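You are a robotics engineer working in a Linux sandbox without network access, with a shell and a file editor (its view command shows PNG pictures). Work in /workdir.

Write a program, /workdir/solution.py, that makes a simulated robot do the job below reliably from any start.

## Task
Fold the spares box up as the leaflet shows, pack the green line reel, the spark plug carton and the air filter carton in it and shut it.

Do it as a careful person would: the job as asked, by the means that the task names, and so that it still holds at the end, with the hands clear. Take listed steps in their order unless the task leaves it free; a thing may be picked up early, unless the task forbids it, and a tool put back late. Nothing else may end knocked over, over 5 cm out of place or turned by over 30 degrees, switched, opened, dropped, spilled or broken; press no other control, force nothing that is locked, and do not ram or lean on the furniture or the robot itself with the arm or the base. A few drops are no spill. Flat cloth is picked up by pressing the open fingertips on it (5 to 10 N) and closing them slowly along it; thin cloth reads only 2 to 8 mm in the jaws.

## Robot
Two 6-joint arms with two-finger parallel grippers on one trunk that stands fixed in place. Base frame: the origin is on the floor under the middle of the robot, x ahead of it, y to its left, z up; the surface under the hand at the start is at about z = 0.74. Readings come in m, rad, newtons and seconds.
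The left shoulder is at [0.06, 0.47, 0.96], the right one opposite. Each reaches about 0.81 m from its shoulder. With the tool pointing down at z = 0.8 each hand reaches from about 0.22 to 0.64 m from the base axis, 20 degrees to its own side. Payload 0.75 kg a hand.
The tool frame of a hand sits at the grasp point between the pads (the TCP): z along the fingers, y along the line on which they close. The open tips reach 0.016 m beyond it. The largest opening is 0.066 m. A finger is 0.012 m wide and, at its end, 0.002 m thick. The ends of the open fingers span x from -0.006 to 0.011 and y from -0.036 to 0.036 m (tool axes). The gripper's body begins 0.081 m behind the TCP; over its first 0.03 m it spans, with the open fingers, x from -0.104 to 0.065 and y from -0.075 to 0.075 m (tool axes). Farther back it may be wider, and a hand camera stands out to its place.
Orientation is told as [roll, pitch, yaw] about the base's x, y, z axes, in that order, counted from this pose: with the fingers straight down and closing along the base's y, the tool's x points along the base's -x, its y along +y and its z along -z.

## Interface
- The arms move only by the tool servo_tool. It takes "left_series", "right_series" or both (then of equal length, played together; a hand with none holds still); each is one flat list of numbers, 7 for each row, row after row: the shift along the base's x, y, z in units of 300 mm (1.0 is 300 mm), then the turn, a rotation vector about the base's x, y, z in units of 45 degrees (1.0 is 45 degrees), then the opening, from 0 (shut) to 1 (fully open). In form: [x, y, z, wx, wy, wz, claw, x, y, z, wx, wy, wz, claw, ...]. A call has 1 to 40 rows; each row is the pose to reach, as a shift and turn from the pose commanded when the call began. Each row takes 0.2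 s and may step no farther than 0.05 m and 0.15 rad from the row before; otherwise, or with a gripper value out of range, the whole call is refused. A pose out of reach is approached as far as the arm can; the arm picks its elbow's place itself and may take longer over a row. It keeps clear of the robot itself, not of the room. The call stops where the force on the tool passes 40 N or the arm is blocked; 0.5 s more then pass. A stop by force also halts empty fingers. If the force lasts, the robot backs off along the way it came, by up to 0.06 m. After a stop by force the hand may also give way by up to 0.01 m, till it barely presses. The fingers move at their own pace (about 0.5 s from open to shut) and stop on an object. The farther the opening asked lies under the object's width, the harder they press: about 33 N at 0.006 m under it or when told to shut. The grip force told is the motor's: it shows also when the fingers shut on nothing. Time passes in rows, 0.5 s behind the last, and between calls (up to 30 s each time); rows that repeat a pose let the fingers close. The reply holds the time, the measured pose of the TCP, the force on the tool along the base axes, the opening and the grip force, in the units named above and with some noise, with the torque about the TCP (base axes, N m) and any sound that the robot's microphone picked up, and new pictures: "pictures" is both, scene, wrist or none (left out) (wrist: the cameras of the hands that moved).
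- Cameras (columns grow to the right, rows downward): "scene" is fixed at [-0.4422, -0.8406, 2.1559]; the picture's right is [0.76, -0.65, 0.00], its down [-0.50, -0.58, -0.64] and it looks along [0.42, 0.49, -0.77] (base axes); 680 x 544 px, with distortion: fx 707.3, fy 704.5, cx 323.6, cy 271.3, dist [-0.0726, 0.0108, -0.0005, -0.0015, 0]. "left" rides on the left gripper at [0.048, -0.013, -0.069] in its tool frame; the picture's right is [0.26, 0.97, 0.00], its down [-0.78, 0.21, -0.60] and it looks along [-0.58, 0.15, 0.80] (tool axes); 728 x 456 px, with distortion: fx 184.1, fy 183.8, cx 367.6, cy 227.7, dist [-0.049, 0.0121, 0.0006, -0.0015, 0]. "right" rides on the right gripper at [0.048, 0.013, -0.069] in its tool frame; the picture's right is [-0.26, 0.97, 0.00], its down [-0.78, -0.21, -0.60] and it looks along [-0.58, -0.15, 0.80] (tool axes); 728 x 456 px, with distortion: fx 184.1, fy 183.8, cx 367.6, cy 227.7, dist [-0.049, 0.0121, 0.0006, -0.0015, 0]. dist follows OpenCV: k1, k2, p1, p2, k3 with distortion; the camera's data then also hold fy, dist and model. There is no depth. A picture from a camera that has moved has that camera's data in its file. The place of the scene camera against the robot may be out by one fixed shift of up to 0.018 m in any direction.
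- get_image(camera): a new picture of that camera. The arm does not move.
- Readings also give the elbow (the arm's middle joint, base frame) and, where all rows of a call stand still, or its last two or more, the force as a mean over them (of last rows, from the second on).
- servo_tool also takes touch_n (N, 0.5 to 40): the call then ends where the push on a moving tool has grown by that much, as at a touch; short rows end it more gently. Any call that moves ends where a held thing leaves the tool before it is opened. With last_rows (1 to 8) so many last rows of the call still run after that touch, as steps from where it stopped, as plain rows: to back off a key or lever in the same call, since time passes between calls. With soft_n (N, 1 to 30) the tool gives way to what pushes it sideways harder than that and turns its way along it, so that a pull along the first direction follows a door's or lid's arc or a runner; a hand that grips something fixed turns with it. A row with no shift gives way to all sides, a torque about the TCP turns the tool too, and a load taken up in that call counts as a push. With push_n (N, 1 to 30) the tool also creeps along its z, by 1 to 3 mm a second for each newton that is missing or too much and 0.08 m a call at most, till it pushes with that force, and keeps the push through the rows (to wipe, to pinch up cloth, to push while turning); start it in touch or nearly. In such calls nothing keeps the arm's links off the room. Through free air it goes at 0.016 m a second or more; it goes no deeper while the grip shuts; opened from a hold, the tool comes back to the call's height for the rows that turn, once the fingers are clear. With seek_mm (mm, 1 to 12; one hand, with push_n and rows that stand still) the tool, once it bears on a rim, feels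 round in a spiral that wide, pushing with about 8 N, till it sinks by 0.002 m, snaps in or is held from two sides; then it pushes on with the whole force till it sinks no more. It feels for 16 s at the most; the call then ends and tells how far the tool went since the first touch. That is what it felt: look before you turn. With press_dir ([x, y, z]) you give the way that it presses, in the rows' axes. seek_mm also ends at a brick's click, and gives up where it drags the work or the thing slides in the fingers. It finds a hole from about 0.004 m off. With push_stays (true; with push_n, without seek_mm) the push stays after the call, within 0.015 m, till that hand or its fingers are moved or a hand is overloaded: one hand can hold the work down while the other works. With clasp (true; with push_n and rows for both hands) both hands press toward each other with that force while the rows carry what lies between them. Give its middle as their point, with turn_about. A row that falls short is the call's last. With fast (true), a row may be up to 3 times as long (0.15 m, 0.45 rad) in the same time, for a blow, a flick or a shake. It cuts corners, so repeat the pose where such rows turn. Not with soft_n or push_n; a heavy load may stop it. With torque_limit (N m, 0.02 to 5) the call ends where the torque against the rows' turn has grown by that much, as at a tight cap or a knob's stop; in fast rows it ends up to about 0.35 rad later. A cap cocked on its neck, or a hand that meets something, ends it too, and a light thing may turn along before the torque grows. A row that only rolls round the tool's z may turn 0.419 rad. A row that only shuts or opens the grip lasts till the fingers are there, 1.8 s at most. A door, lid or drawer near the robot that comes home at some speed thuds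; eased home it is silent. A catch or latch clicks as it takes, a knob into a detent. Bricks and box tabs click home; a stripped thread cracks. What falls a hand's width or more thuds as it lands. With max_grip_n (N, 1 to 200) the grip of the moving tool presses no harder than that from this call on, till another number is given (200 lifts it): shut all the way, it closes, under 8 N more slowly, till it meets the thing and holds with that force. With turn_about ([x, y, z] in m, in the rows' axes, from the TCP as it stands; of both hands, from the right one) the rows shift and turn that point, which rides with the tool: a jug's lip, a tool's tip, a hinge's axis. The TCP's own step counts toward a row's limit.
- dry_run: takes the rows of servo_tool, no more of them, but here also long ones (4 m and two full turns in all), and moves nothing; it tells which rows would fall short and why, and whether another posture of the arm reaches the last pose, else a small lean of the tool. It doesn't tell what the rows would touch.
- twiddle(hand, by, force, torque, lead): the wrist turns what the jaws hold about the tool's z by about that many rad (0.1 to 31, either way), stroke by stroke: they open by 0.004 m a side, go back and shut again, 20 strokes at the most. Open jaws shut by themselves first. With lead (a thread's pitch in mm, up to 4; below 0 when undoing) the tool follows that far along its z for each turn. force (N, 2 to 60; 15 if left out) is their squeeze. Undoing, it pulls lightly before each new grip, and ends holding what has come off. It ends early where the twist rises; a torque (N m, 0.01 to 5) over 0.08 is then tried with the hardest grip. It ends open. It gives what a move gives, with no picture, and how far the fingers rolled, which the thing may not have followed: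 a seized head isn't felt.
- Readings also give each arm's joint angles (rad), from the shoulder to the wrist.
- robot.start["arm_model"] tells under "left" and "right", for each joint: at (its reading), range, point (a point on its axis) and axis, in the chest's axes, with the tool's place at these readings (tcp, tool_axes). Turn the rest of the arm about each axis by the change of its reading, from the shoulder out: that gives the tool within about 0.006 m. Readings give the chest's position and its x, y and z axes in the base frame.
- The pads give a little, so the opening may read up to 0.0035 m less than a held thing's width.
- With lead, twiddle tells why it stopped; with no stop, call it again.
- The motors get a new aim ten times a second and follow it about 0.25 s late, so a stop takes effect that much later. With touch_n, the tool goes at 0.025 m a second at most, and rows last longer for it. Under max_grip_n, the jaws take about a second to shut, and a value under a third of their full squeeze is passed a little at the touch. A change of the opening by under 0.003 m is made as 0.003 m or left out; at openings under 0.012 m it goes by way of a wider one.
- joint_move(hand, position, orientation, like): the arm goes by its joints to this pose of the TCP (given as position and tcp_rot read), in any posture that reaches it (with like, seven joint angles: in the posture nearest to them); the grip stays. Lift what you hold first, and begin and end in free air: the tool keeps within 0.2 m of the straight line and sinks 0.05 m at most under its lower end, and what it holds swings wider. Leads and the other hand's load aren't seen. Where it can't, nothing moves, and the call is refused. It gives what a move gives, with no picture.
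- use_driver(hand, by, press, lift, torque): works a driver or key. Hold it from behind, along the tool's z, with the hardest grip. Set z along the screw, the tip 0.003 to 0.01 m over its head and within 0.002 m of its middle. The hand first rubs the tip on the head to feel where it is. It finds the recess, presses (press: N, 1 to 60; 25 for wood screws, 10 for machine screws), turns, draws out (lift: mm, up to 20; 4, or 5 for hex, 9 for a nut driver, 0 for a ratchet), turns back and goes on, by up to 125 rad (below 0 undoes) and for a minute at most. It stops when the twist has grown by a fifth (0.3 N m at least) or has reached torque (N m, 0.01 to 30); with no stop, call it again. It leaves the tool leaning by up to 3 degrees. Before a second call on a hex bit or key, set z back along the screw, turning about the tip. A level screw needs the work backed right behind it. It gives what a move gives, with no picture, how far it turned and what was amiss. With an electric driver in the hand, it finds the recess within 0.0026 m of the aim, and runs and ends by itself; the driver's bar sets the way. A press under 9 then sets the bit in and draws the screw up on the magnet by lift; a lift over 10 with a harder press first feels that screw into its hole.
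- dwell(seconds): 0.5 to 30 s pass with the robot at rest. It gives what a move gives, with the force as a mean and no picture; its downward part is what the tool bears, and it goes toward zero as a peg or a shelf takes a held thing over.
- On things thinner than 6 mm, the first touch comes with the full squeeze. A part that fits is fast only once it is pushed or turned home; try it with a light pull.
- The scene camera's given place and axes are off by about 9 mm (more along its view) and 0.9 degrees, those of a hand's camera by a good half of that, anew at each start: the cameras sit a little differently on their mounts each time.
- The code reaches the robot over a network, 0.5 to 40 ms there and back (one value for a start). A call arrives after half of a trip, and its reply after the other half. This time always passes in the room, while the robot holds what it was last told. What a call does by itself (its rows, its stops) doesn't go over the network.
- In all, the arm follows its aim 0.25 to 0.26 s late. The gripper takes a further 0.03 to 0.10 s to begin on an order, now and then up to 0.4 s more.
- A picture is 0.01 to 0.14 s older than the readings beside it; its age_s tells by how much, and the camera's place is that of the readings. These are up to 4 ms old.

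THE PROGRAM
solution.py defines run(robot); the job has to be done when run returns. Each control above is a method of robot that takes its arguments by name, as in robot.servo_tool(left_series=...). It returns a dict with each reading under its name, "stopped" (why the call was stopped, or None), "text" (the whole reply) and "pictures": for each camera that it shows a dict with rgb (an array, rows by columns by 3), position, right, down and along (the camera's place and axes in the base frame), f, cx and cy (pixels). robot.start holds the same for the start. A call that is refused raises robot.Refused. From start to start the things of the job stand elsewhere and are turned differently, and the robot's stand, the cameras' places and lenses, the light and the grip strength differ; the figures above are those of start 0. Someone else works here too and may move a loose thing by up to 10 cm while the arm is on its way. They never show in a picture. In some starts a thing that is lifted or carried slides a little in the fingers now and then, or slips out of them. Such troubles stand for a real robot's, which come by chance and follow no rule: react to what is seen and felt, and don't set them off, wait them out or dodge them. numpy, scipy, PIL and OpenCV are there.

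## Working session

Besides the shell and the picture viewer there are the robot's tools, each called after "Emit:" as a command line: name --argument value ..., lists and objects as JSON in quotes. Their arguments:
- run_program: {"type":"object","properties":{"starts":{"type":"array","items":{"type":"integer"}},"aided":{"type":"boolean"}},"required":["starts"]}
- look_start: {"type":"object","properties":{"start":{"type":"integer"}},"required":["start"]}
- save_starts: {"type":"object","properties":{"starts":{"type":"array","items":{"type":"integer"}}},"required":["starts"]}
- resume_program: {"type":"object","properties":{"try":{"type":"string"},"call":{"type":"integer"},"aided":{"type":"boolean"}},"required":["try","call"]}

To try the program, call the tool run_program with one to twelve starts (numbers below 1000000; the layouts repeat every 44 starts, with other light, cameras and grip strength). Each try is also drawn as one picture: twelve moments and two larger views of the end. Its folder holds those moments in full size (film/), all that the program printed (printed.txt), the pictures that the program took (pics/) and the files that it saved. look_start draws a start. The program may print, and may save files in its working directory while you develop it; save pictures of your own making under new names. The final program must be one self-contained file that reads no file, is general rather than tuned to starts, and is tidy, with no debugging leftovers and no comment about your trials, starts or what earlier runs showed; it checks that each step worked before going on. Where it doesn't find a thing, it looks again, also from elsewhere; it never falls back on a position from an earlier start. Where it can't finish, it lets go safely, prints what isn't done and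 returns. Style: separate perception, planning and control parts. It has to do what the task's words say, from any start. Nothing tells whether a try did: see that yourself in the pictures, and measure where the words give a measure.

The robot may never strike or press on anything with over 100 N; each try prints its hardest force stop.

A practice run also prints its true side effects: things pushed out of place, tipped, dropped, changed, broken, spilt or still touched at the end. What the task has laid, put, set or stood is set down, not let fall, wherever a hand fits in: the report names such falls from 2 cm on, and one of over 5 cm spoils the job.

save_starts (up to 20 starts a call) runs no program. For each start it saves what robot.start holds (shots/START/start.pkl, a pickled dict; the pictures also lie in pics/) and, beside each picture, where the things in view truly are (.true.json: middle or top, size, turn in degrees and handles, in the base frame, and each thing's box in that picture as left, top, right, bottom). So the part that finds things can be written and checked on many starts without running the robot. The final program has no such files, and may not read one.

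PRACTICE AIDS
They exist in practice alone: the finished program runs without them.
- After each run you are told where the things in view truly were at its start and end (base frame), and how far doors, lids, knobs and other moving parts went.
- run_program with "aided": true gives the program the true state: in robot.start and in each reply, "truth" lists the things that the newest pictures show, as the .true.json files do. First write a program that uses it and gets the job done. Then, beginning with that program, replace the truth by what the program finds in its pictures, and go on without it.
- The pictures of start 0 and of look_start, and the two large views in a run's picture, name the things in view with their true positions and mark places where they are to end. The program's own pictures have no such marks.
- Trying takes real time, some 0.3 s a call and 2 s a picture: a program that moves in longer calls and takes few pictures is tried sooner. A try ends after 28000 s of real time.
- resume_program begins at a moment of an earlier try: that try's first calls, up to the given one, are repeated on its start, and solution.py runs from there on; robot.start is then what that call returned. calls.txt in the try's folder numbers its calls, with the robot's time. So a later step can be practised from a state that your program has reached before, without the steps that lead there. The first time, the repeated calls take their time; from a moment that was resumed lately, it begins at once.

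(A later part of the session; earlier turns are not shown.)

```bash
cd /workdir; ls; ls src x runs; wc -l src/*.py x/*.py
```

```text
__pycache__
mk.sh
pics
rect.py
runs
shots
solution.py
src
start0
summ.py
t1.py
t2.py
t3.py
t4.py
t5.py
t6.py
t7.py
t8.py
tools.py
tri.py
v
x
runs:
004_start4
005_start4
006_start4
006_start9
007_start4
008_start4
009_start4
010_start15
011_start4
012_start4
013_start8
014_start8
015_start8
016_start8
017_start8
018_start8
019_start8
020_start8
021_start8

src:
arm.py
body.py
geom.py
kin.py
percep.py

x:
base.py
base2.py
e1.py
e2.py
e3.py
e4.py
e5.py
e6.py
e7.py
e8.py
ops.py
   54 src/arm.py
   22 src/body.py
   90 src/geom.py
   41 src/kin.py
  200 src/percep.py
   55 x/base.py
  109 x/base2.py
   21 x/e1.py
   21 x/e2.py
   15 x/e3.py
   21 x/e4.py
   19 x/e5.py
   10 x/e6.py
   23 x/e7.py
   11 x/e8.py
   65 x/ops.py
  777 total
```

```bash
cd /workdir; cat src/geom.py src/kin.py src/arm.py src/body.py
```

```text
import numpy as np
import cv2
from scipy.spatial.transform import Rotation

MM = 1e-3
UP = np.array([0., 0., 1.])


def vec(*values):
    return np.array(values, float)


def unit(v):
    return v / np.linalg.norm(v)


def rot(rotvec):
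    return cv2.Rodrigues(np.asarray(rotvec, float))[0]


def rotvec(matrix):
    return Rotation.from_matrix(matrix).as_rotvec()


def frame(rotation=np.eye(3), origin=(0, 0, 0)):
    out = np.eye(4)
    out[:3, :3], out[:3, 3] = rotation, origin
    return out


def apply(transform, points):
    return np.asarray(points, float) @ transform[:3, :3].T + transform[:3, 3]


def inverse(transform):
    return frame(transform[:3, :3].T, -transform[:3, :3].T @ transform[:3, 3])


def turn_about(point, rotation_vector):
    rotation = rot(rotation_vector)
    return frame(rotation, point - rotation @ point)


# The blank, in mm: x across, y towards the front wall, z up from the card's mid-plane.
CARD = 2.7


def both_halves(half):
    return half + [(-x, y) for x, y in reversed(half)]


def blank_panels():
    """name -> (parent, point on the crease, direction away from the crease, outline)."""
    panels = {
        'base': (None, None, None, both_halves([(81.5, -71.6), (81.5, 71.6)])),
        'front': ('base', (0, 71.6), (0, 1), both_halves([(83, 71.6), (83, 115.5), (79, 115.5), (79, 116.5)])),
        'top': ('front', (0, 116.5), (0, 1), both_halves([(79, 116.5), (79, 123.5)])),
        'inner': ('top', (0, 123.5), (0, 1), both_halves(
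            [(79, 123.5), (76.5, 165), (62, 165), (60.5, 168), (30.5, 168), (29, 165)])),
        'back': ('base', (0, -71.6), (0, -1), both_halves([(83, -116.5), (83, -71.6)])),
        'lid': ('back', (0, -116.5), (0, -1), both_halves([(79, -249.5), (79, -243), (77, -243), (77, -116.5)])),
        'flap': ('lid', (0, -249.5), (0, -1), both_halves([(61.5, -286.3), (73, -249.5)])),
    }
    for s in (1, -1):
        def mirror(points):
            return [(s * x, y) for x, y in points][::s]
        panels['side', s] = ('base', (s * 81.5, 0), (s, 0), mirror(
            [(81.5, -68.3), (127, -68.3), (127, 68.3), (81.5, 68.3)]))
        panels['front ear', s] = (('side', s), (0, 68.3), (0, 1), mirror(
            [(85, 68.3), (126, 68.3), (126, 106), (116, 126.3), (85, 126.3)]))
        panels['back ear', s] = (('side', s), (0, -68.3), (0, -1), mirror(
            [(85, -120.3), (116, -120.3), (126, -100), (126, -68.3), (85, -68.3)]))
        panels['wing', s] = ('lid', (s * 77, 0), (s, 0), mirror(
            [(77, -243), (115, -228), (115, -162), (107.5, -147), (98.5, -135), (88, -126), (77, -122)]))
    return panels


PANELS = blank_panels()


def panel_frames(angles):
    """Each panel's flat coordinates -> box frame (m), for crease angles in degrees."""
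    frames = {}
    for name, (parent, point, away, _) in PANELS.items():
        if parent is None:
            frames[name] = np.eye(4)
        else:
            axis = vec(away[1], -away[0], 0) * np.radians(angles.get(name, 0))
            frames[name] = frames[parent] @ turn_about(vec(*point, 0) * MM, axis)
    return frames


class Kinematics:
    """One arm's six turning joints, from the model that the robot tells."""

    USED = [0, 1, 3, 4, 5, 6]

    def __init__(self, model, chest):
        self.home = np.array(model['at'], float)[self.USED]
        self.limits = np.array(model['range'], float)[self.USED]
        self.points = apply(chest, np.array(model['point'], float)[self.USED])
        self.axes = np.array([chest[:3, :3] @ unit(np.array(model['axis'][i], float)) for i in self.USED])
        u, _, vt = np.linalg.svd(np.array(model['tool_axes'], float).T)
        self.tool = chest @ frame(u @ vt, model['tcp'])

    def chain(self, q):
        """The tool's pose, and each joint's point and axis."""
        place, points, axes = np.eye(4), [], []
        for point, axis, change in zip(self.points, self.axes, q - self.home):
            points.append(apply(place, point))
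            axes.append(place[:3, :3] @ axis)
            place = place @ turn_about(point, axis * change)
        return place @ self.tool, np.array(points), np.array(axes)

    def forward(self, q):
        return self.chain(q)[0]

    def jacobian(self, q):
        pose, points, axes = self.chain(q)
        return pose, np.r_[np.cross(axes, pose[:3, 3] - points).T, axes.T]

    def solve(self, target, q):
        """Joint angles near q for the pose, and the distance by which they miss it."""
        for _ in range(40):
            pose, jacobian = self.jacobian(q)
            error = np.r_[target[:3, 3] - pose[:3, 3], rotvec(target[:3, :3] @ pose[:3, :3].T)]
            if np.abs(error).max() < 1e-5:
                break
            step = np.linalg.solve(jacobian.T @ jacobian + 1e-5 * np.eye(6), jacobian.T @ error)
            q = np.clip(q + step / max(1., np.abs(step).max() / 0.4), *self.limits.T)
        return q, np.linalg.norm(error[:3]) + 0.1 * np.linalg.norm(error[3:])


TOOL_DOWN = np.diag([-1., 1., -1.])
FULL_OPENING = 0.066


def between(a, b, share):
    turn = rotvec(b[:3, :3] @ a[:3, :3].T)
    return frame(rot(turn * share) @ a[:3, :3], a[:3, 3] + (b[:3, 3] - a[:3, 3]) * share)


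def gap(a, b):
    return np.linalg.norm(b[:3, 3] - a[:3, 3]), np.linalg.norm(rotvec(b[:3, :3] @ a[:3, :3].T))


class Arm:
    """Turns wanted poses into commands that make up for the joints' friction and sag."""

    SLACK = vec(5, 10.5, 8, 3.3, 2.6, 6.3) * 1e-3

    def __init__(self, name, start):
        self.name = name
        chest = frame(np.array(start['chest axes'], float).T, start['chest position'])
        self.kin = Kinematics(start['arm_model'][name], chest)
        self.read(start)
        self.command, self.aim = self.pose.copy(), self.q.copy()
        self.heading, self.sag = np.zeros(6), vec(0, -10, -4, 0, 0, 0) * 1e-3
        self.opening = min(self.width, FULL_OPENING)

    def read(self, reply):
        turn = Rotation.from_euler('xyz', reply[self.name + '_tcp_rot']).as_matrix()
        self.pose = frame(turn @ TOOL_DOWN, reply[self.name + '_position'])
        self.q = self.kin.solve(self.pose, np.array(reply[self.name + '_joint angles'])[self.kin.USED])[0]
        self.width = reply[self.name + '_width']
        self.force = np.array(reply[self.name + '_contact_force'])

    def rows(self, joints, openings):
        """For each wanted posture: the pose to command, the opening, the posture and the joints' headings."""
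        out, last, heading = [], self.aim, self.heading
        for q, opening in zip(joints, openings):
            heading = np.clip(heading + (q - last) / 1.5e-3, -1, 1)
            out.append((self.kin.forward(q + self.sag + self.SLACK * heading), opening, q, heading))
            last = q
        return out

    def learn_sag(self, before):
        """After a move through free air: joints that slid, or stuck short of their aim, tell their sag."""
        error = self.q - self.aim
        telling = ((self.q - before) * self.heading > 1.5e-3) | (error * self.heading < 0)
        self.sag -= 0.5 * telling * (np.abs(self.heading) > 0.9) * np.clip(error, -0.02, 0.02)

    def rebase(self):
        """The next rows start from where the joints are, with no direction of travel."""
        self.aim, self.heading = self.q.copy(), np.zeros(6)


def hand_spheres(width):
    """The hand's bulk in its tool frame: rows of x, y, z, radius (m); the first ten are the fingers."""
    half = width / MM / 2
    spheres = [(x, s * (half + y), z, r) for x, y, z, r in
               ((4, 1, 13, 3), (4, 4, 0, 7), (2, 8, -20, 12), (0, 13, -42, 17), (0, 14, -65, 18)) for s in (1, -1)]
    spheres += [(x, s * y, -95, r) for x, y, r in ((0, 60, 20), (15, 32, 18), (-15, 32, 18)) for s in (1, -1)]
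    spheres += [(18, 0, -95, 18), (-18, 0, -95, 18), (55, 0, -78, 18), (-45, 0, -125, 15), (-80, 0, -122, 30),
                (0, 0, -130, 32), (0, 0, -170, 30), (0, 0, -207, 32)]
    return np.array(spheres) * MM


def arm_spheres(kin, q, width):
    pose, points, _ = kin.chain(q)
    hand = hand_spheres(width)
    forearm = points[4] + np.linspace(0.12, 1, 7)[:, None] * (points[2] - points[4])
    return np.r_[np.c_[apply(pose, hand[:, :3]), hand[:, 3]], np.c_[forearm, np.full(7, 0.028)]]


def clearance(a, b):
    return (np.linalg.norm(a[:, None, :3] - b[:, :3], axis=2) - a[:, None, 3] - b[:, 3]).min()
```

```bash
cd /workdir; cat x/base2.py x/ops.py x/e8.py mk.sh tools.py
```

```text
import pickle
np.set_printoptions(precision=1,suppress=True,linewidth=200)
def rpy(r=0,p=0,y=0): return Rotation.from_euler('xyz',[r,p,y],degrees=True).as_matrix()@TOOL_DOWN
TIP=vec(.0042,0,.016)
class Rig:
    say=False; strict=True
    def __init__(s,robot,start=None):
        s.r=robot; s.last=robot.start; s.n=0; s.log=[]
        s0=robot.start if start is None else pickle.load(open('/workdir/shots/%d/start.pkl'%start,'rb'))
        s.arm={h:Arm(h,s0) for h in('left','right')}
        s.E={h:np.eye(4) for h in s.arm}; s.ang={}; s.mount={}; s.box=None
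        for h,a in s.arm.items():
            v=View(s0['pictures'][h]); s.mount[h],q=fit_mount(v,inverse(a.pose)@v.pose,.066)
            if q<.8: print('mount',h,q)
        s.update()
        r=robot.start if 'left_position' in robot.start else robot.dwell(seconds=.5)
        for h,a in s.arm.items():
            a.read(r); a.command,a.aim,a.opening=a.pose.copy(),a.q.copy(),min(a.width,.066)
        for h in s.arm:
            s.took(robot.joint_move(hand=h,position=r[h+'_position'],orientation=r[h+'_tcp_rot'],like=r[h+'_joint angles']))
        s.update()
    def __getstate__(s): return {k:v for k,v in s.__dict__.items() if k not in('r','log')}
    def update(s):
        for x in s.last.get('truth') or []:
            if x['name']=='spares box': s.box=frame(rot([0,0,np.radians(x['yaw']-180)]),[*x['centre'][:2],.7414]); s.tb=x
            if 'now' in x:
                n=x['name'][11:]; sg=1 if n.startswith('left') else -1 if n.startswith('right') else 0
                n={'front wall':'front','wall top':'top','inner wall':'inner','back wall':'back','lid flap':'flap','lid wing':'wing'}.get(n.split(' ',1)[1] if sg else n,n.split(' ',1)[1] if sg else n)
                s.ang[(n,sg) if sg else n]=x['now']
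    def took(s,r):
        s.last=r; s.n+=1
        for a in s.arm.values(): a.read(r)
        if r.get('pictures'): s.log.append((s.n,r)); s.update()
        if 'sound' in r: print('   SOUND',s.n,r['sound'])
        return r
    def true(s,h): return s.arm[h].pose@s.E[h]
    def inbox(s,h): return inverse(s.box)@s.true(h)
    def P(s,p,R,w=0,finger=0):
        """pose (world) with finger tip at box point p (mm); R in box axes"""
        R=s.box[:3,:3]@R
        return frame(R,apply(s.box,vec(*p)*MM)-R@(TIP+vec(0,finger*w*MM/2,0))),w*MM
    def go(s,left=None,right=None,step=0.03,turn=0.11,pics='none',free=False,**kw):
        rows={}
        for h,way in(('left',left),('right',right)):
            if way is None: continue
            a=s.arm[h]; T=a.kin.forward(a.aim); w=a.opening; q=a.aim; Q=[];W=[]
            for T2,w2 in way:
                T2=T if T2 is None else T2@inverse(s.E[h]); w2=w if w2 is None else w2
                d,r=gap(T,T2); n=max(1,int(np.ceil(d/step)),int(np.ceil(r/turn)))
                for i in range(1,n+1):
                    q,miss=a.kin.solve(between(T,T2,i/n),q)
                    if miss>.002 and i==n: print('   IK miss',h,round(miss,3))
                    Q.append(q); W.append(w+(w2-w)*i/n)
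                T,w=T2,w2
            rows[h]=a.rows(Q,W)
        n=max(len(r) for r in rows.values())
        for r in rows.values(): r+= [r[-1]]*(n-len(r))
        S=lambda h,i: arm_spheres(s.arm[h].kin,rows[h][i][2] if h in rows else s.arm[h].q,rows[h][i][1] if h in rows else s.arm[h].width)
        c=min(clearance(S('left',i),S('right',i)) for i in range(n))
        if c<.012: print('   NEAR',s.n+1,'%.0f'%(c*1000))
        for k in range(0,n,40):
            args={}
            for h,r in rows.items():
                C=s.arm[h].command
                args[h+'_series']=[float(x) for T,w,_,_ in r[k:k+40] for x in(*((T[:3,3]-C[:3,3])/0.3),*(rotvec(T[:3,:3]@C[:3,:3].T)/(np.pi/4)),np.clip(w/FULL_OPENING,0,1))]
            before={h:s.arm[h].q.copy() for h in rows}
            s.took(s.r.servo_tool(pictures=pics if k+40>=n else 'none',**args,**kw))
            st=s.last['stopped']
            for l in s.last['text'].split('\n'):
                if 'out of reach' in l:
                    print('   REACH',s.n,l[l.find(':')+1:][:110])
                    if s.strict: s.save(); raise SystemExit
            for h,r in rows.items():
                a=s.arm[h]; r=r[k:k+40]; C=a.command
                if st:
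                    i=min(len(r),int(st.split('row ')[1].split()[0].strip(':,')))-1
                    a.opening,a.heading=r[i][1],r[i][3]; a.aim=a.q.copy()
                    if 'measured one' in st: a.command=a.pose.copy()
                    else:
                        A0=r[i-1][0] if i else C; B=r[i][0]; d=B[:3,3]-A0[:3,3]
                        a.command=between(A0,B,(a.pose[:3,3]-A0[:3,3])@d/max(d@d,1e-9))
                else:
                    a.command,a.opening,a.aim,a.heading=r[-1]
                    if free: a.learn_sag(before[h])
            if st:
                if 'as much as was asked' not in st: print('   STOP',s.n,st[:110])
                break
        return s.last
    def settle(s,h,T,w=None,pics='none',n=2):
        a=s.arm[h]; s.go(**{h:[(T,w)]},free=True)
        for i in range(n):
            d,r=gap(s.true(h),T)
            if d<.0008 and r<.008: break
            a.rebase(); s.go(**{h:[(T,w)]},free=True)
    def pic(s,c):
        r=s.r.get_image(camera=c); s.n+=1; s.log.append((s.n,r)); l=s.last; s.last=r; s.update(); s.last=l; return r['pictures'][c]
    def calib(s,h):
        v=View(s.pic(h)); a=s.arm[h]; mount=s.mount[h]
        def E(x): return s.E[h]@frame(rot(x[3:]*.04),x[:3]*.008)
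        f=fit_box(v,lambda x:(inverse(a.pose@E(x)@mount)@s.box,s.ang),6)
        s.E[h]=E(f['x']); s.say and print(s.n,'calib',h,s.E[h][:3,3]*1000,np.degrees(rotvec(s.E[h][:3,:3])),f['support'],'%.2f'%f['rms'])
    def show(s,h,tag=''):
        a=s.arm[h]; T=s.inbox(h); t=[apply(T,TIP+vec(0,f*a.width/2,0))*1000 for f in(1,-1)]
        print(s.n,tag,h[0],'tips',t[0],t[1] if a.width>.002 else '','err',s.box[:3,:3].T@(a.pose-a.kin.forward(a.aim))[:3,3]*1000,'F',s.box[:3,:3].T@a.force)
    def angles(s,tag=''):
        print('  ',s.n,tag,'box',s.tb['centre'],s.tb['yaw'],s.tb['tilt'],' '.join('%s=%.0f'%(k if isinstance(k,str) else k[0]+'+-'[k[1]<0],v) for k,v in s.ang.items() if abs(v)>.6))
    def save(s,name=None):
        pickle.dump(s.log,open('log.pkl','wb'))
def lean(az,th,yaw=0,t=0):
    """box axes: body displaced toward azimuth az by th; t = tilt about tool x axis afterwards"""
    a=np.radians(az); return rot(vec(-np.sin(a),np.cos(a),0)*np.radians(th))@rpy(0,0,yaw)
def tilt(R,d,t):
    """lean R toward box direction d (2d) by t deg"""
    return rot(vec(-d[1],d[0],0)*np.radians(t))@R
def press(g,h,p,R,w=0,N=15,cal=True,hover=35):
    g.go(**{h:[g.P((p[0],p[1],hover),R,w)]},free=True)
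    if cal: g.calib(h)
    g.go(**{h:[g.P((*p,8),R,w)]},free=True); f0=g.arm[h].force[2]
    z=-1
    for i in range(5):
        g.go(**{h:[g.P((*p,z),R,w)]},step=.005); f=g.arm[h].force[2]-f0
        if f>N-2: break
        z-=np.clip((N-f)/2.2,1.5,5)
    g.show(h,'press z%.0f'%z); return z
def lift(g,h,dz=.06):
    a=g.arm[h]; a.rebase(); T=g.true(h); g.go(**{h:[(frame(T[:3,:3],T[:3,3]+UP*dz),None)]})
def drag(g,target,pl=(0,95),pr=(0,-190),Rl=None):
    Rl=lean(115,35,-65) if Rl is None else Rl; Rr=lean(0,0,0)
    zl=press(g,'left',pl,Rl,N=8); zr=press(g,'right',pr,Rr,N=8)
    b0=g.box; L=[];R=[]; A=g.P((*pl,zl),Rl)[0][:3,:3]; B=g.P((*pr,zr),Rr)[0][:3,:3]
    for s in np.linspace(0,1,9)[1:]:
        g.box=between(b0,target,s); L.append(g.P((*pl,zl),g.box[:3,:3].T@A)); R.append(g.P((*pr,zr),g.box[:3,:3].T@B))
    g.go(left=L,right=R,pics='wrist'); aim=target
    for i in range(3):
        d,r=gap(g.box,target)
        if d<.004 and r<.02: break
        aim=target@inverse(g.box)@aim; g.box=aim
        g.go(left=[g.P((*pl,zl),aim[:3,:3].T@A)],right=[g.P((*pr,zr),aim[:3,:3].T@B)],pics='wrist',step=.008)
    lift(g,'left'); lift(g,'right'); g.pic('right'); g.angles('dragged')
def pinch(g,h,edge,d,yaw,top=34,gap=5,name=None):
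    """edge: box xy of the free edge; d: unit 2d direction from edge toward the crease"""
    edge,d=vec(*edge),vec(*d); R0=rpy(0,0,yaw); f=1 if (R0[:2,1]@d)>0 else -1   # inner finger
    R=lambda t: tilt(R0,d,t); I=edge+d*(66-gap)
    g.go(**{h:[g.P((*I,45),R(-2.5),66,f)]},free=True); g.calib(h); g.settle(h,*g.P((*I,10),R(-2.5),66,f)); g.calib(h); g.settle(h,*g.P((*I,10),R(-2.5),66,f))
    g.go(**{h:[g.P((*I,-6),R(-2.5),66,f)]},step=.004); g.show(h,'down'); g.arm[h].opening=0
    g.go(**{h:[(g.P((*I,-6),R(t),61,f)[0],0) for t in (-2.5,-2.5,-2,-2,-1.5,-1.5,-1)]},max_grip_n=6); w=g.arm[h].width*1000
    b=g.box; g.go(**{h:[(g.P((*I,-6),R(t),w-t/20,f)[0],0) for t in np.arange(4,top+1,6)]},turn=.2,pics='wrist'); g.angles('pinch w %.1f -> %.1f'%(w,g.arm[h].width*1000)); g.box=b
    g.arm[h].opening=.066; w=g.arm[h].width*1000
    g.go(**{h:[g.P((*I,8),R(top),w,f)[:1]+(.066,)]},max_grip_n=200)
    g.go(**{h:[g.P((*I,40),R(top/2),66,f),g.P((*I,50),R(0),66,f)]},pics='wrist'); g.angles('released')
def sweep(g,h,name,hinge,d,L,R0,peak=147,bias=5,r=36,back=True):
    """fold a flap with horizontal hinge point `hinge` (xy), d = direction edge->crease, length L"""
    hinge,d=vec(*hinge),vec(*d); f=-1 if (R0[:2,1]@d)>0 else 1   # outer finger
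    a0=np.radians(g.ang[name]); P=lambda x,z,R=R0: g.P((*(hinge-d*x),z),R,66,f)
    x0=L*np.cos(a0)+1.35*np.sin(a0); z0=L*np.sin(a0); over=min(z0-1,12)
    g.go(**{h:[P(x0+6,z0+20)]},free=True); g.calib(h); g.settle(h,*P(x0+6,z0-over)); b=g.box
    way=[]
    for a in np.radians(np.arange(np.degrees(a0),75,10)): way.append(P((L-bias)*np.cos(a),min(L*np.sin(a)-over,r)))
    g.go(**{h:way},step=.008,pics='wrist'); g.angles('75'); g.box=b
    way=[P(r*np.cos(a)+1.35*np.sin(a),r*np.sin(a)-1.35*np.cos(a)) for a in np.radians(np.r_[np.arange(90,peak,12),peak])]
    g.go(**{h:way},step=.008,pics='wrist'); g.angles('peak'); g.show(h); g.box=b
    g.go(**{h:[P(r*np.cos(np.radians(peak))+10,L+5),P(10,L+15)]},pics='wrist'); g.angles('set')
CANON=frame(np.eye(3),(.37,-.12,.7414))

def flick(g,h,name,hinge,d,L,R0,top=45,bias=11):
    """anchored friction lift from flat"""
    hinge,d=vec(*hinge),vec(*d); f=-1 if (R0[:2,1]@d)>0 else 1
    P=lambda x,z,R=R0: g.P((*(hinge-d*x),z),R,66,f)
    g.go(**{h:[P(L+5,45)]},free=True); g.calib(h); g.settle(h,*P(L+4,8)); g.go(**{h:[P(L+4,-4)]},step=.004); g.show(h,'down')
    g.go(**{h:[P(L-bias,-3),P(L-bias,-1.3)]},step=.004,pics='wrist'); g.show(h,'in'); g.angles()
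    b=g.box
    g.go(**{h:[P((L-bias)*np.cos(a),(L-bias/2)*np.sin(a)-1.3) for a in np.radians(np.arange(5,top+1,8))]},pics='wrist'); g.angles('flick'); g.show(h); g.box=b
    a=np.radians(top); g.go(**{h:[P(L+8,L*np.sin(a)+5)]},pics='wrist'); g.angles('set')
def run(robot):
    g=Rig(robot)
    drag(g,CANON)
    g.go(right=[g.P((60,-100,70),rpy(0,0,-90),66)])
    press(g,'left',(0,45),lean(100,40,-80),N=18)
    for s in (1,-1):
        R=tilt(rpy(0,0,-90),(-s,0),-6)
        flick(g,'right',('side',s),(s*81.5,-35),(-s,0),45.5,R)
        if g.ang['side',s]<3: break
        sweep(g,'right',('side',s),(s*81.5,-35),(-s,0),45.5,R)
    g.pic('scene'); g.save()
#!/bin/bash
cd /workdir; cat src/geom.py src/percep.py src/kin.py src/arm.py src/body.py x/base2.py "$@" > solution.py; python3 -m py_compile solution.py
import cv2, numpy as np, json, glob, pickle
def grid(ims, cols, scale=1.0):
    h=max(i.shape[0] for i in ims); w=max(i.shape[1] for i in ims)
    rows=(len(ims)+cols-1)//cols
    out=np.zeros((rows*h,cols*w,3),np.uint8)
    for k,i in enumerate(ims):
        if i.ndim==2: i=cv2.cvtColor(i,cv2.COLOR_GRAY2BGR)
        out[(k//cols)*h:(k//cols)*h+i.shape[0],(k%cols)*w:(k%cols)*w+i.shape[1]]=i
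    if scale!=1: out=cv2.resize(out,None,fx=scale,fy=scale,interpolation=cv2.INTER_AREA if scale<1 else cv2.INTER_CUBIC)
    return out
def project(cam,P):
    P=np.asarray(P,float); Rm=np.array([cam['right'],cam['down'],cam['along']],float)
    q=(P-np.array(cam['position']))@Rm.T
    x=q[...,0]/q[...,2]; y=q[...,1]/q[...,2]; k1,k2,p1,p2,k3=cam['dist']; r=x*x+y*y
    s=1+k1*r+k2*r*r+k3*r**3
    return np.stack([cam['f']*(x*s+2*p1*x*y+p2*(r+2*x*x))+cam['cx'],cam['fy']*(y*s+p1*(r+2*y*y)+2*p2*x*y)+cam['cy']],-1)
def truth(i):
    th={}
    for c in ['scene','left','right']:
        for t in json.load(open(f'shots/{i}/pics/000_{c}.true.json'))['things']: th[t['name']]=t
    return th
def start(i): return pickle.load(open(f'shots/{i}/start.pkl','rb'))
def lastrun(k=-1): return sorted(glob.glob('runs/*'))[k]
def sheet(cam,ns=None,run=None,crop=None,cols=4,scale=1,gamma=.75,flip=True):
    L=pickle.load(open((run or lastrun())+'/log.pkl','rb')); ims=[]
    for n,r in L:
        if cam in r['pictures'] and (ns is None or n in ns):
            im=r['pictures'][cam]['rgb'][...,::-1]
            if cam!='scene' and flip: im=im[::-1,::-1]
            if crop: im=im[crop[1]:crop[3],crop[0]:crop[2]]
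            im=cv2.resize((255*(im/255.)**gamma).astype(np.uint8),None,fx=scale,fy=scale,interpolation=cv2.INTER_CUBIC if scale>1 else cv2.INTER_AREA)
            cv2.putText(im,str(n),(4,18),0,.6,(0,0,255),2); ims.append(im)
    return grid(ims,min(cols,len(ims)))
def stack(*a):
    w=max(i.shape[1] for i in a); cv2.imwrite('v/a.png',np.vstack([np.pad(i,((0,0),(0,w-i.shape[1]),(0,0))) for i in a]))
```

```bash
cd /workdir; cat src/percep.py; cat runs/021_start8/printed.txt; ls runs/021_start8 runs/021_start8/film
```

```text
class View:
    """One picture, undistorted, with colour cues."""

    def __init__(self, picture):
        self.K = np.array([[picture['f'], 0, picture['cx']], [0, picture['fy'], picture['cy']], [0, 0, 1.]])
        axes = np.array([picture['right'], picture['down'], picture['along']], float).T
        u, _, vt = np.linalg.svd(axes)
        self.pose = frame(u @ vt, picture['position'])
        self.rgb = cv2.undistort(np.ascontiguousarray(picture['rgb']), self.K, np.array(picture['dist'], float))
        self.size = self.rgb.shape[:2]
        self.colour = cv2.GaussianBlur(self.rgb.astype(np.float32), (0, 0), 0.7)

    def project(self, points):
        depth = np.maximum(points[..., 2:], 1e-3)
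        return points[..., :2] / depth * self.K[[0, 1], [0, 1]] + self.K[:2, 2]

    def ray(self, pixels):
        xy = (np.asarray(pixels, float) - self.K[:2, 2]) / self.K[[0, 1], [0, 1]]
        return np.concatenate([xy, np.ones_like(xy[..., :1])], -1)

    def sample(self, pixels, image=None):
        pixels = np.asarray(pixels, np.float32)
        return cv2.remap(self.colour if image is None else image, pixels[..., 0], pixels[..., 1], cv2.INTER_LINEAR)

    def inside(self, pixels, margin=0):
        return np.all((pixels >= margin) & (pixels < vec(*self.size[::-1]) - 1 - margin), -1)


def warmth(colour):
    """Above 0 on card, below 0 on the green table."""
    return (colour[..., 0] - colour[..., 1]) / (colour[..., 1] + 25)


def outline_samples(spacing=4.):
    """Points along every panel's outline (flat, m) with the outline's direction and panel index."""
    points, along, owner = [], [], []
    for index, (_, _, _, outline) in enumerate(PANELS.values()):
        corners = np.array(outline, float)
        for a, b in zip(corners, np.roll(corners, -1, 0)):
            count = int(np.linalg.norm(b - a) / spacing)
            for k in range(count):
                points.append([*(a + (b - a) * (k + .5) / count), 0])
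                along.append([*unit(b - a), 0])
                owner.append(index)
    return np.array(points) * MM, np.array(along), np.array(owner)


OUTLINE = outline_samples()


def fill(mask, view, polygon, value=1):
    """Draws a polygon given in camera coordinates, clipped in front of the lens."""
    near, kept = 0.012, []
    for a, b in zip(polygon, np.roll(polygon, -1, 0)):
        if a[2] >= near:
            kept.append(a)
        if (a[2] >= near) != (b[2] >= near):
            kept.append(a + (b - a) * (near - a[2]) / (b[2] - a[2]))
    if len(kept) > 2:
        cv2.fillPoly(mask, [np.round(view.project(np.array(kept)) * 8).astype(np.int32)], value, shift=3)


def card_mask(view, box_in_camera, angles):
    mask = np.zeros(view.size, np.uint8)
    for name, place in panel_frames(angles).items():
        outline = np.array(PANELS[name][3], float)
        for height in (-CARD / 2, 0, CARD / 2):
            fill(mask, view, apply(box_in_camera @ place, np.c_[outline, np.full(len(outline), height)] * MM))
    return mask


def place_points(box_in_camera, angles, points, owner):
    frames = np.array([box_in_camera @ f for f in panel_frames(angles).values()])[owner]
    return np.einsum('nij,nj->ni', frames[:, :3, :3], points) + frames[:, :3, 3]


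def silhouette(view, box_in_camera, angles):
    """Model points on the card's outer contour, with their pixels and outward image normals."""
    points, along, owner = OUTLINE
    mid = place_points(box_in_camera, angles, points, owner)
    pixels = view.project(mid)
    tangent = view.project(place_points(box_in_camera, angles, points + along * 1e-4, owner)) - pixels
    normal = tangent[:, ::-1] * (1, -1) / (np.linalg.norm(tangent, axis=1, keepdims=True) + 1e-9)
    inward = np.c_[-along[:, 1], along[:, 0], along[:, 2]]
    body = view.project(place_points(box_in_camera, angles, points + inward * 1e-3, owner)) - pixels
    normal *= -np.sign(np.sum(body * normal, 1, keepdims=True))
    lift = view.project(place_points(box_in_camera, angles, points + UP * CARD * MM / 2, owner)) - pixels
    face = np.sign(np.sum(lift * normal, 1, keepdims=True))
    points, pixels = points + face * UP * CARD * MM / 2, pixels + face * lift
    keep = view.inside(pixels, 5) & (mid[:, 2] > 0.02)
    if keep.any():
        mask = card_mask(view, box_in_camera, angles).astype(np.float32)
        keep &= view.sample(pixels[:, None] + normal[:, None] * vec(2.5, 4)[:, None], mask).max(1) < 0.3
    return points[keep], owner[keep], pixels[keep], normal[keep]


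def find_card_edges(view, pixels, normal, reach):
    """Offset along each normal of the nearest card-to-table border, and whether one was found."""
    steps = np.arange(-reach - 4, reach + 4.1, 0.5)
    colour = view.sample(pixels[:, None] + normal[:, None] * steps[:, None])
    warm, light = warmth(colour), colour[..., 1]
    red = colour[..., 0] - colour[..., 1]
    inner, outer = slice(2, -14), slice(14, -2)
    good = ((warm[:, inner] > -0.005) & (warm[:, outer] < -0.06) & (light[:, inner] > 45) & (light[:, outer] > 35)
            & (colour[:, inner, 0] > 1.12 * colour[:, inner, 2]))
    middle = (red[:, inner] + red[:, outer]) / 2
    before, after = red[:, 8:-8] - middle, red[:, 9:-7] - middle
    good &= (before >= 0) & (after < 0)
    offset = steps[8:-8] + 0.5 * before / np.maximum(before - after, 1e-3)
    best = np.argmin(np.where(good, np.abs(offset), 1e3), 1)
    rows = np.arange(len(best))
    return offset[rows, best], good[rows, best]


def robust_step(residual, jacobian, scale, prior_residual):
    """One reweighted Gauss-Newton step; parameters are in units of their prior spread."""
    weight = np.ones(len(residual))
    for _ in range(6):
        normal = (jacobian.T * weight) @ jacobian / scale ** 2 + np.eye(jacobian.shape[1])
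        step = np.linalg.solve(normal, (jacobian.T * weight) @ residual / scale ** 2 - prior_residual)
        weight = 1 / (1 + ((residual - jacobian @ step) / (0.6 * scale)) ** 2) ** 1.5
    return step, np.linalg.inv(normal)


def fit_box(view, model, count, reaches=(24, 16, 10, 6, 4, 3, 2)):
    """Fits model(parameters) -> (box in camera, crease angles) to the card's contour in the picture."""
    x = np.zeros(count)
    for reach in reaches:
        box, angles = model(x)
        points, owner, pixels, normal = silhouette(view, box, angles)
        if len(points) < 8:
            return None
        offset, found = find_card_edges(view, pixels, normal, reach)
        points, owner, pixels, normal, offset = (a[found] for a in (points, owner, pixels, normal, offset))
        if len(points) < 8:
            return None
        start = view.project(place_points(box, angles, points, owner))
        jacobian = np.stack([np.sum((view.project(place_points(*model(x + d), points, owner)) - start) * normal, 1)
                             for d in np.eye(count) * 1e-3], 1) / 1e-3
        step, spread = robust_step(offset, jacobian, max(1., reach / 3), x)
        x = x + step
    misfit = np.abs(offset - jacobian @ step)
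    return dict(x=x, spread=spread, support=int((misfit < 1).sum()), rms=float(np.sqrt(np.mean(misfit ** 2))),
                pixels=pixels + normal * offset[:, None], owner=owner[misfit < 1])


# The fingers' outlines as the hand's camera sees them, in mm (tool x, outward from the pad, tool z):
# first the finger on the camera's side, then the other one.
FINGER_OUTLINES = np.array([[(15.4, 8.7, -10), (9.5, 0, 15.4), (-0.9, -0.1, 15.4), (-7.2, 1.4, -10)],
                            [(14.9, 8.3, -10), (9.3, -0.6, 15.4), (-0.9, -0.5, 15.4), (-8.2, 0.7, -10)]])


def finger_samples(camera_side, width):
    """Points along both outlines (tool frame), their directions, and which finger they are on."""
    points, along = [], []
    for side, outline in zip((camera_side, -camera_side), FINGER_OUTLINES):
        corners = (outline * MM + (0, width / 2, 0)) * (1, side, 1)
        for a, b, shares in zip(corners, corners[1:], (np.linspace(0, .9, 10), np.linspace(.2, .8, 6),
                                                       np.linspace(.1, 1, 10))):
            points += [a + (b - a) * share for share in shares]
            along += [unit(b - a)] * len(shares)
    return np.array(points), np.array(along), np.repeat([0, 1], len(points) // 2)


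def find_finger_edges(view, pixels, normal, reach):
    steps = np.arange(-reach - 3, reach + 3.1, 0.5)
    light = view.sample(pixels[:, None] + normal[:, None] * steps[:, None]).max(-1)
    inner, outer = light[:, :-12], light[:, 12:]
    before, after = light[:, 6:-6] - (inner + outer) / 2, light[:, 7:-5] - (inner + outer) / 2
    good = (inner < 75) & (outer > 1.5 * inner + 20) & (before <= 0) & (after > 0)
    offset = steps[6:-6] + 0.5 * before / np.minimum(before - after, -1e-3)
    best = np.argmin(np.where(good, np.abs(offset), 1e3), 1)
    rows = np.arange(len(best))
    return offset[rows, best], good[rows, best]


def fit_mount(view, mount, width):
    """Corrects the camera's place on the tool by where the open fingers show; also gives the share that fits."""
    points, along, finger = finger_samples(np.sign(mount[1, 3]), width)

    def moved(x):
        return frame(mount[:3, :3] @ rot(x[3:] * 0.01), mount[:3, 3] + x[:3] * 4 * MM)

    def seen(x, points):
        return view.project(apply(inverse(moved(x)), points))

    x = np.zeros(6)
    for reach in (24, 16, 10, 6, 3, 2, 2):
        pixels = seen(x, points)
        tangent = seen(x, points + along * 1e-4) - pixels
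        normal = tangent[:, ::-1] * (1, -1) / np.linalg.norm(tangent, axis=1, keepdims=True)
        middle = np.array([pixels[finger == k].mean(0) for k in (0, 1)])[finger]
        normal *= np.sign(np.sum((pixels - middle) * normal, 1, keepdims=True))
        offset, found = find_finger_edges(view, pixels, normal, reach)
        jacobian = np.stack([np.sum((seen(x + d, points) - pixels) * normal, 1) for d in np.eye(6) * 1e-3], 1) / 1e-3
        step, _ = robust_step(offset[found], jacobian[found], max(0.7, reach / 3), x)
        x = x + step
    return moved(x), np.mean(found & (np.abs(offset - jacobian @ step) < 0.7))
9 press z-6 l tips [ 2.3 88.8  4.8]  err [ 2.2 -5.8 11.1] F [-2.   7.5 10.9]
13 press z-1 r tips [  -0.7 -190.1    3.2]  err [-0.7 -0.1  4.1] F [-7.7 -0.3 12. ]
   19 dragged box [0.37, -0.119, 0.742] -179.0 0 
28 press z-18 l tips [ 6.  35.3  4.8]  err [ 5.8 -9.3 21.2] F [-4.   7.4 16.6]
34 down r tips [128.4 -36.6   0.1] [ 63.8 -36.4   7.3] err [-2.  -1.4  4.3] F [-8.3 -3.9 10.3]
35 in r tips [126.1 -36.3   0. ] [ 60.5 -36.6   6.2] err [ 7.3 -4.9  1. ] F [ 8.   1.  -2.7]
   35  box [0.373, -0.131, 0.741] -180.0 0 
   36 flick box [0.369, -0.132, 0.741] 177.0 0 
36  r tips [110.2 -29.3  22.8] [ 44.9 -32.7  30.3] err [-1.  -0.9 -3.8] F [ 4.5  3.1 -2.2]
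   37 set box [0.369, -0.132, 0.741] 177.0 0 
runs/021_start8:
calls.txt
film
film.png
log.pkl
pics
printed.txt
solution.py

runs/021_start8/film:
00_0s.png
01_5s.png
02_5s.png
03_11s.png
04_17s.png
05_24s.png
06_24s.png
07_29s.png
08_35s.png
09_39s.png
10_39s.png
11_39s.png
```

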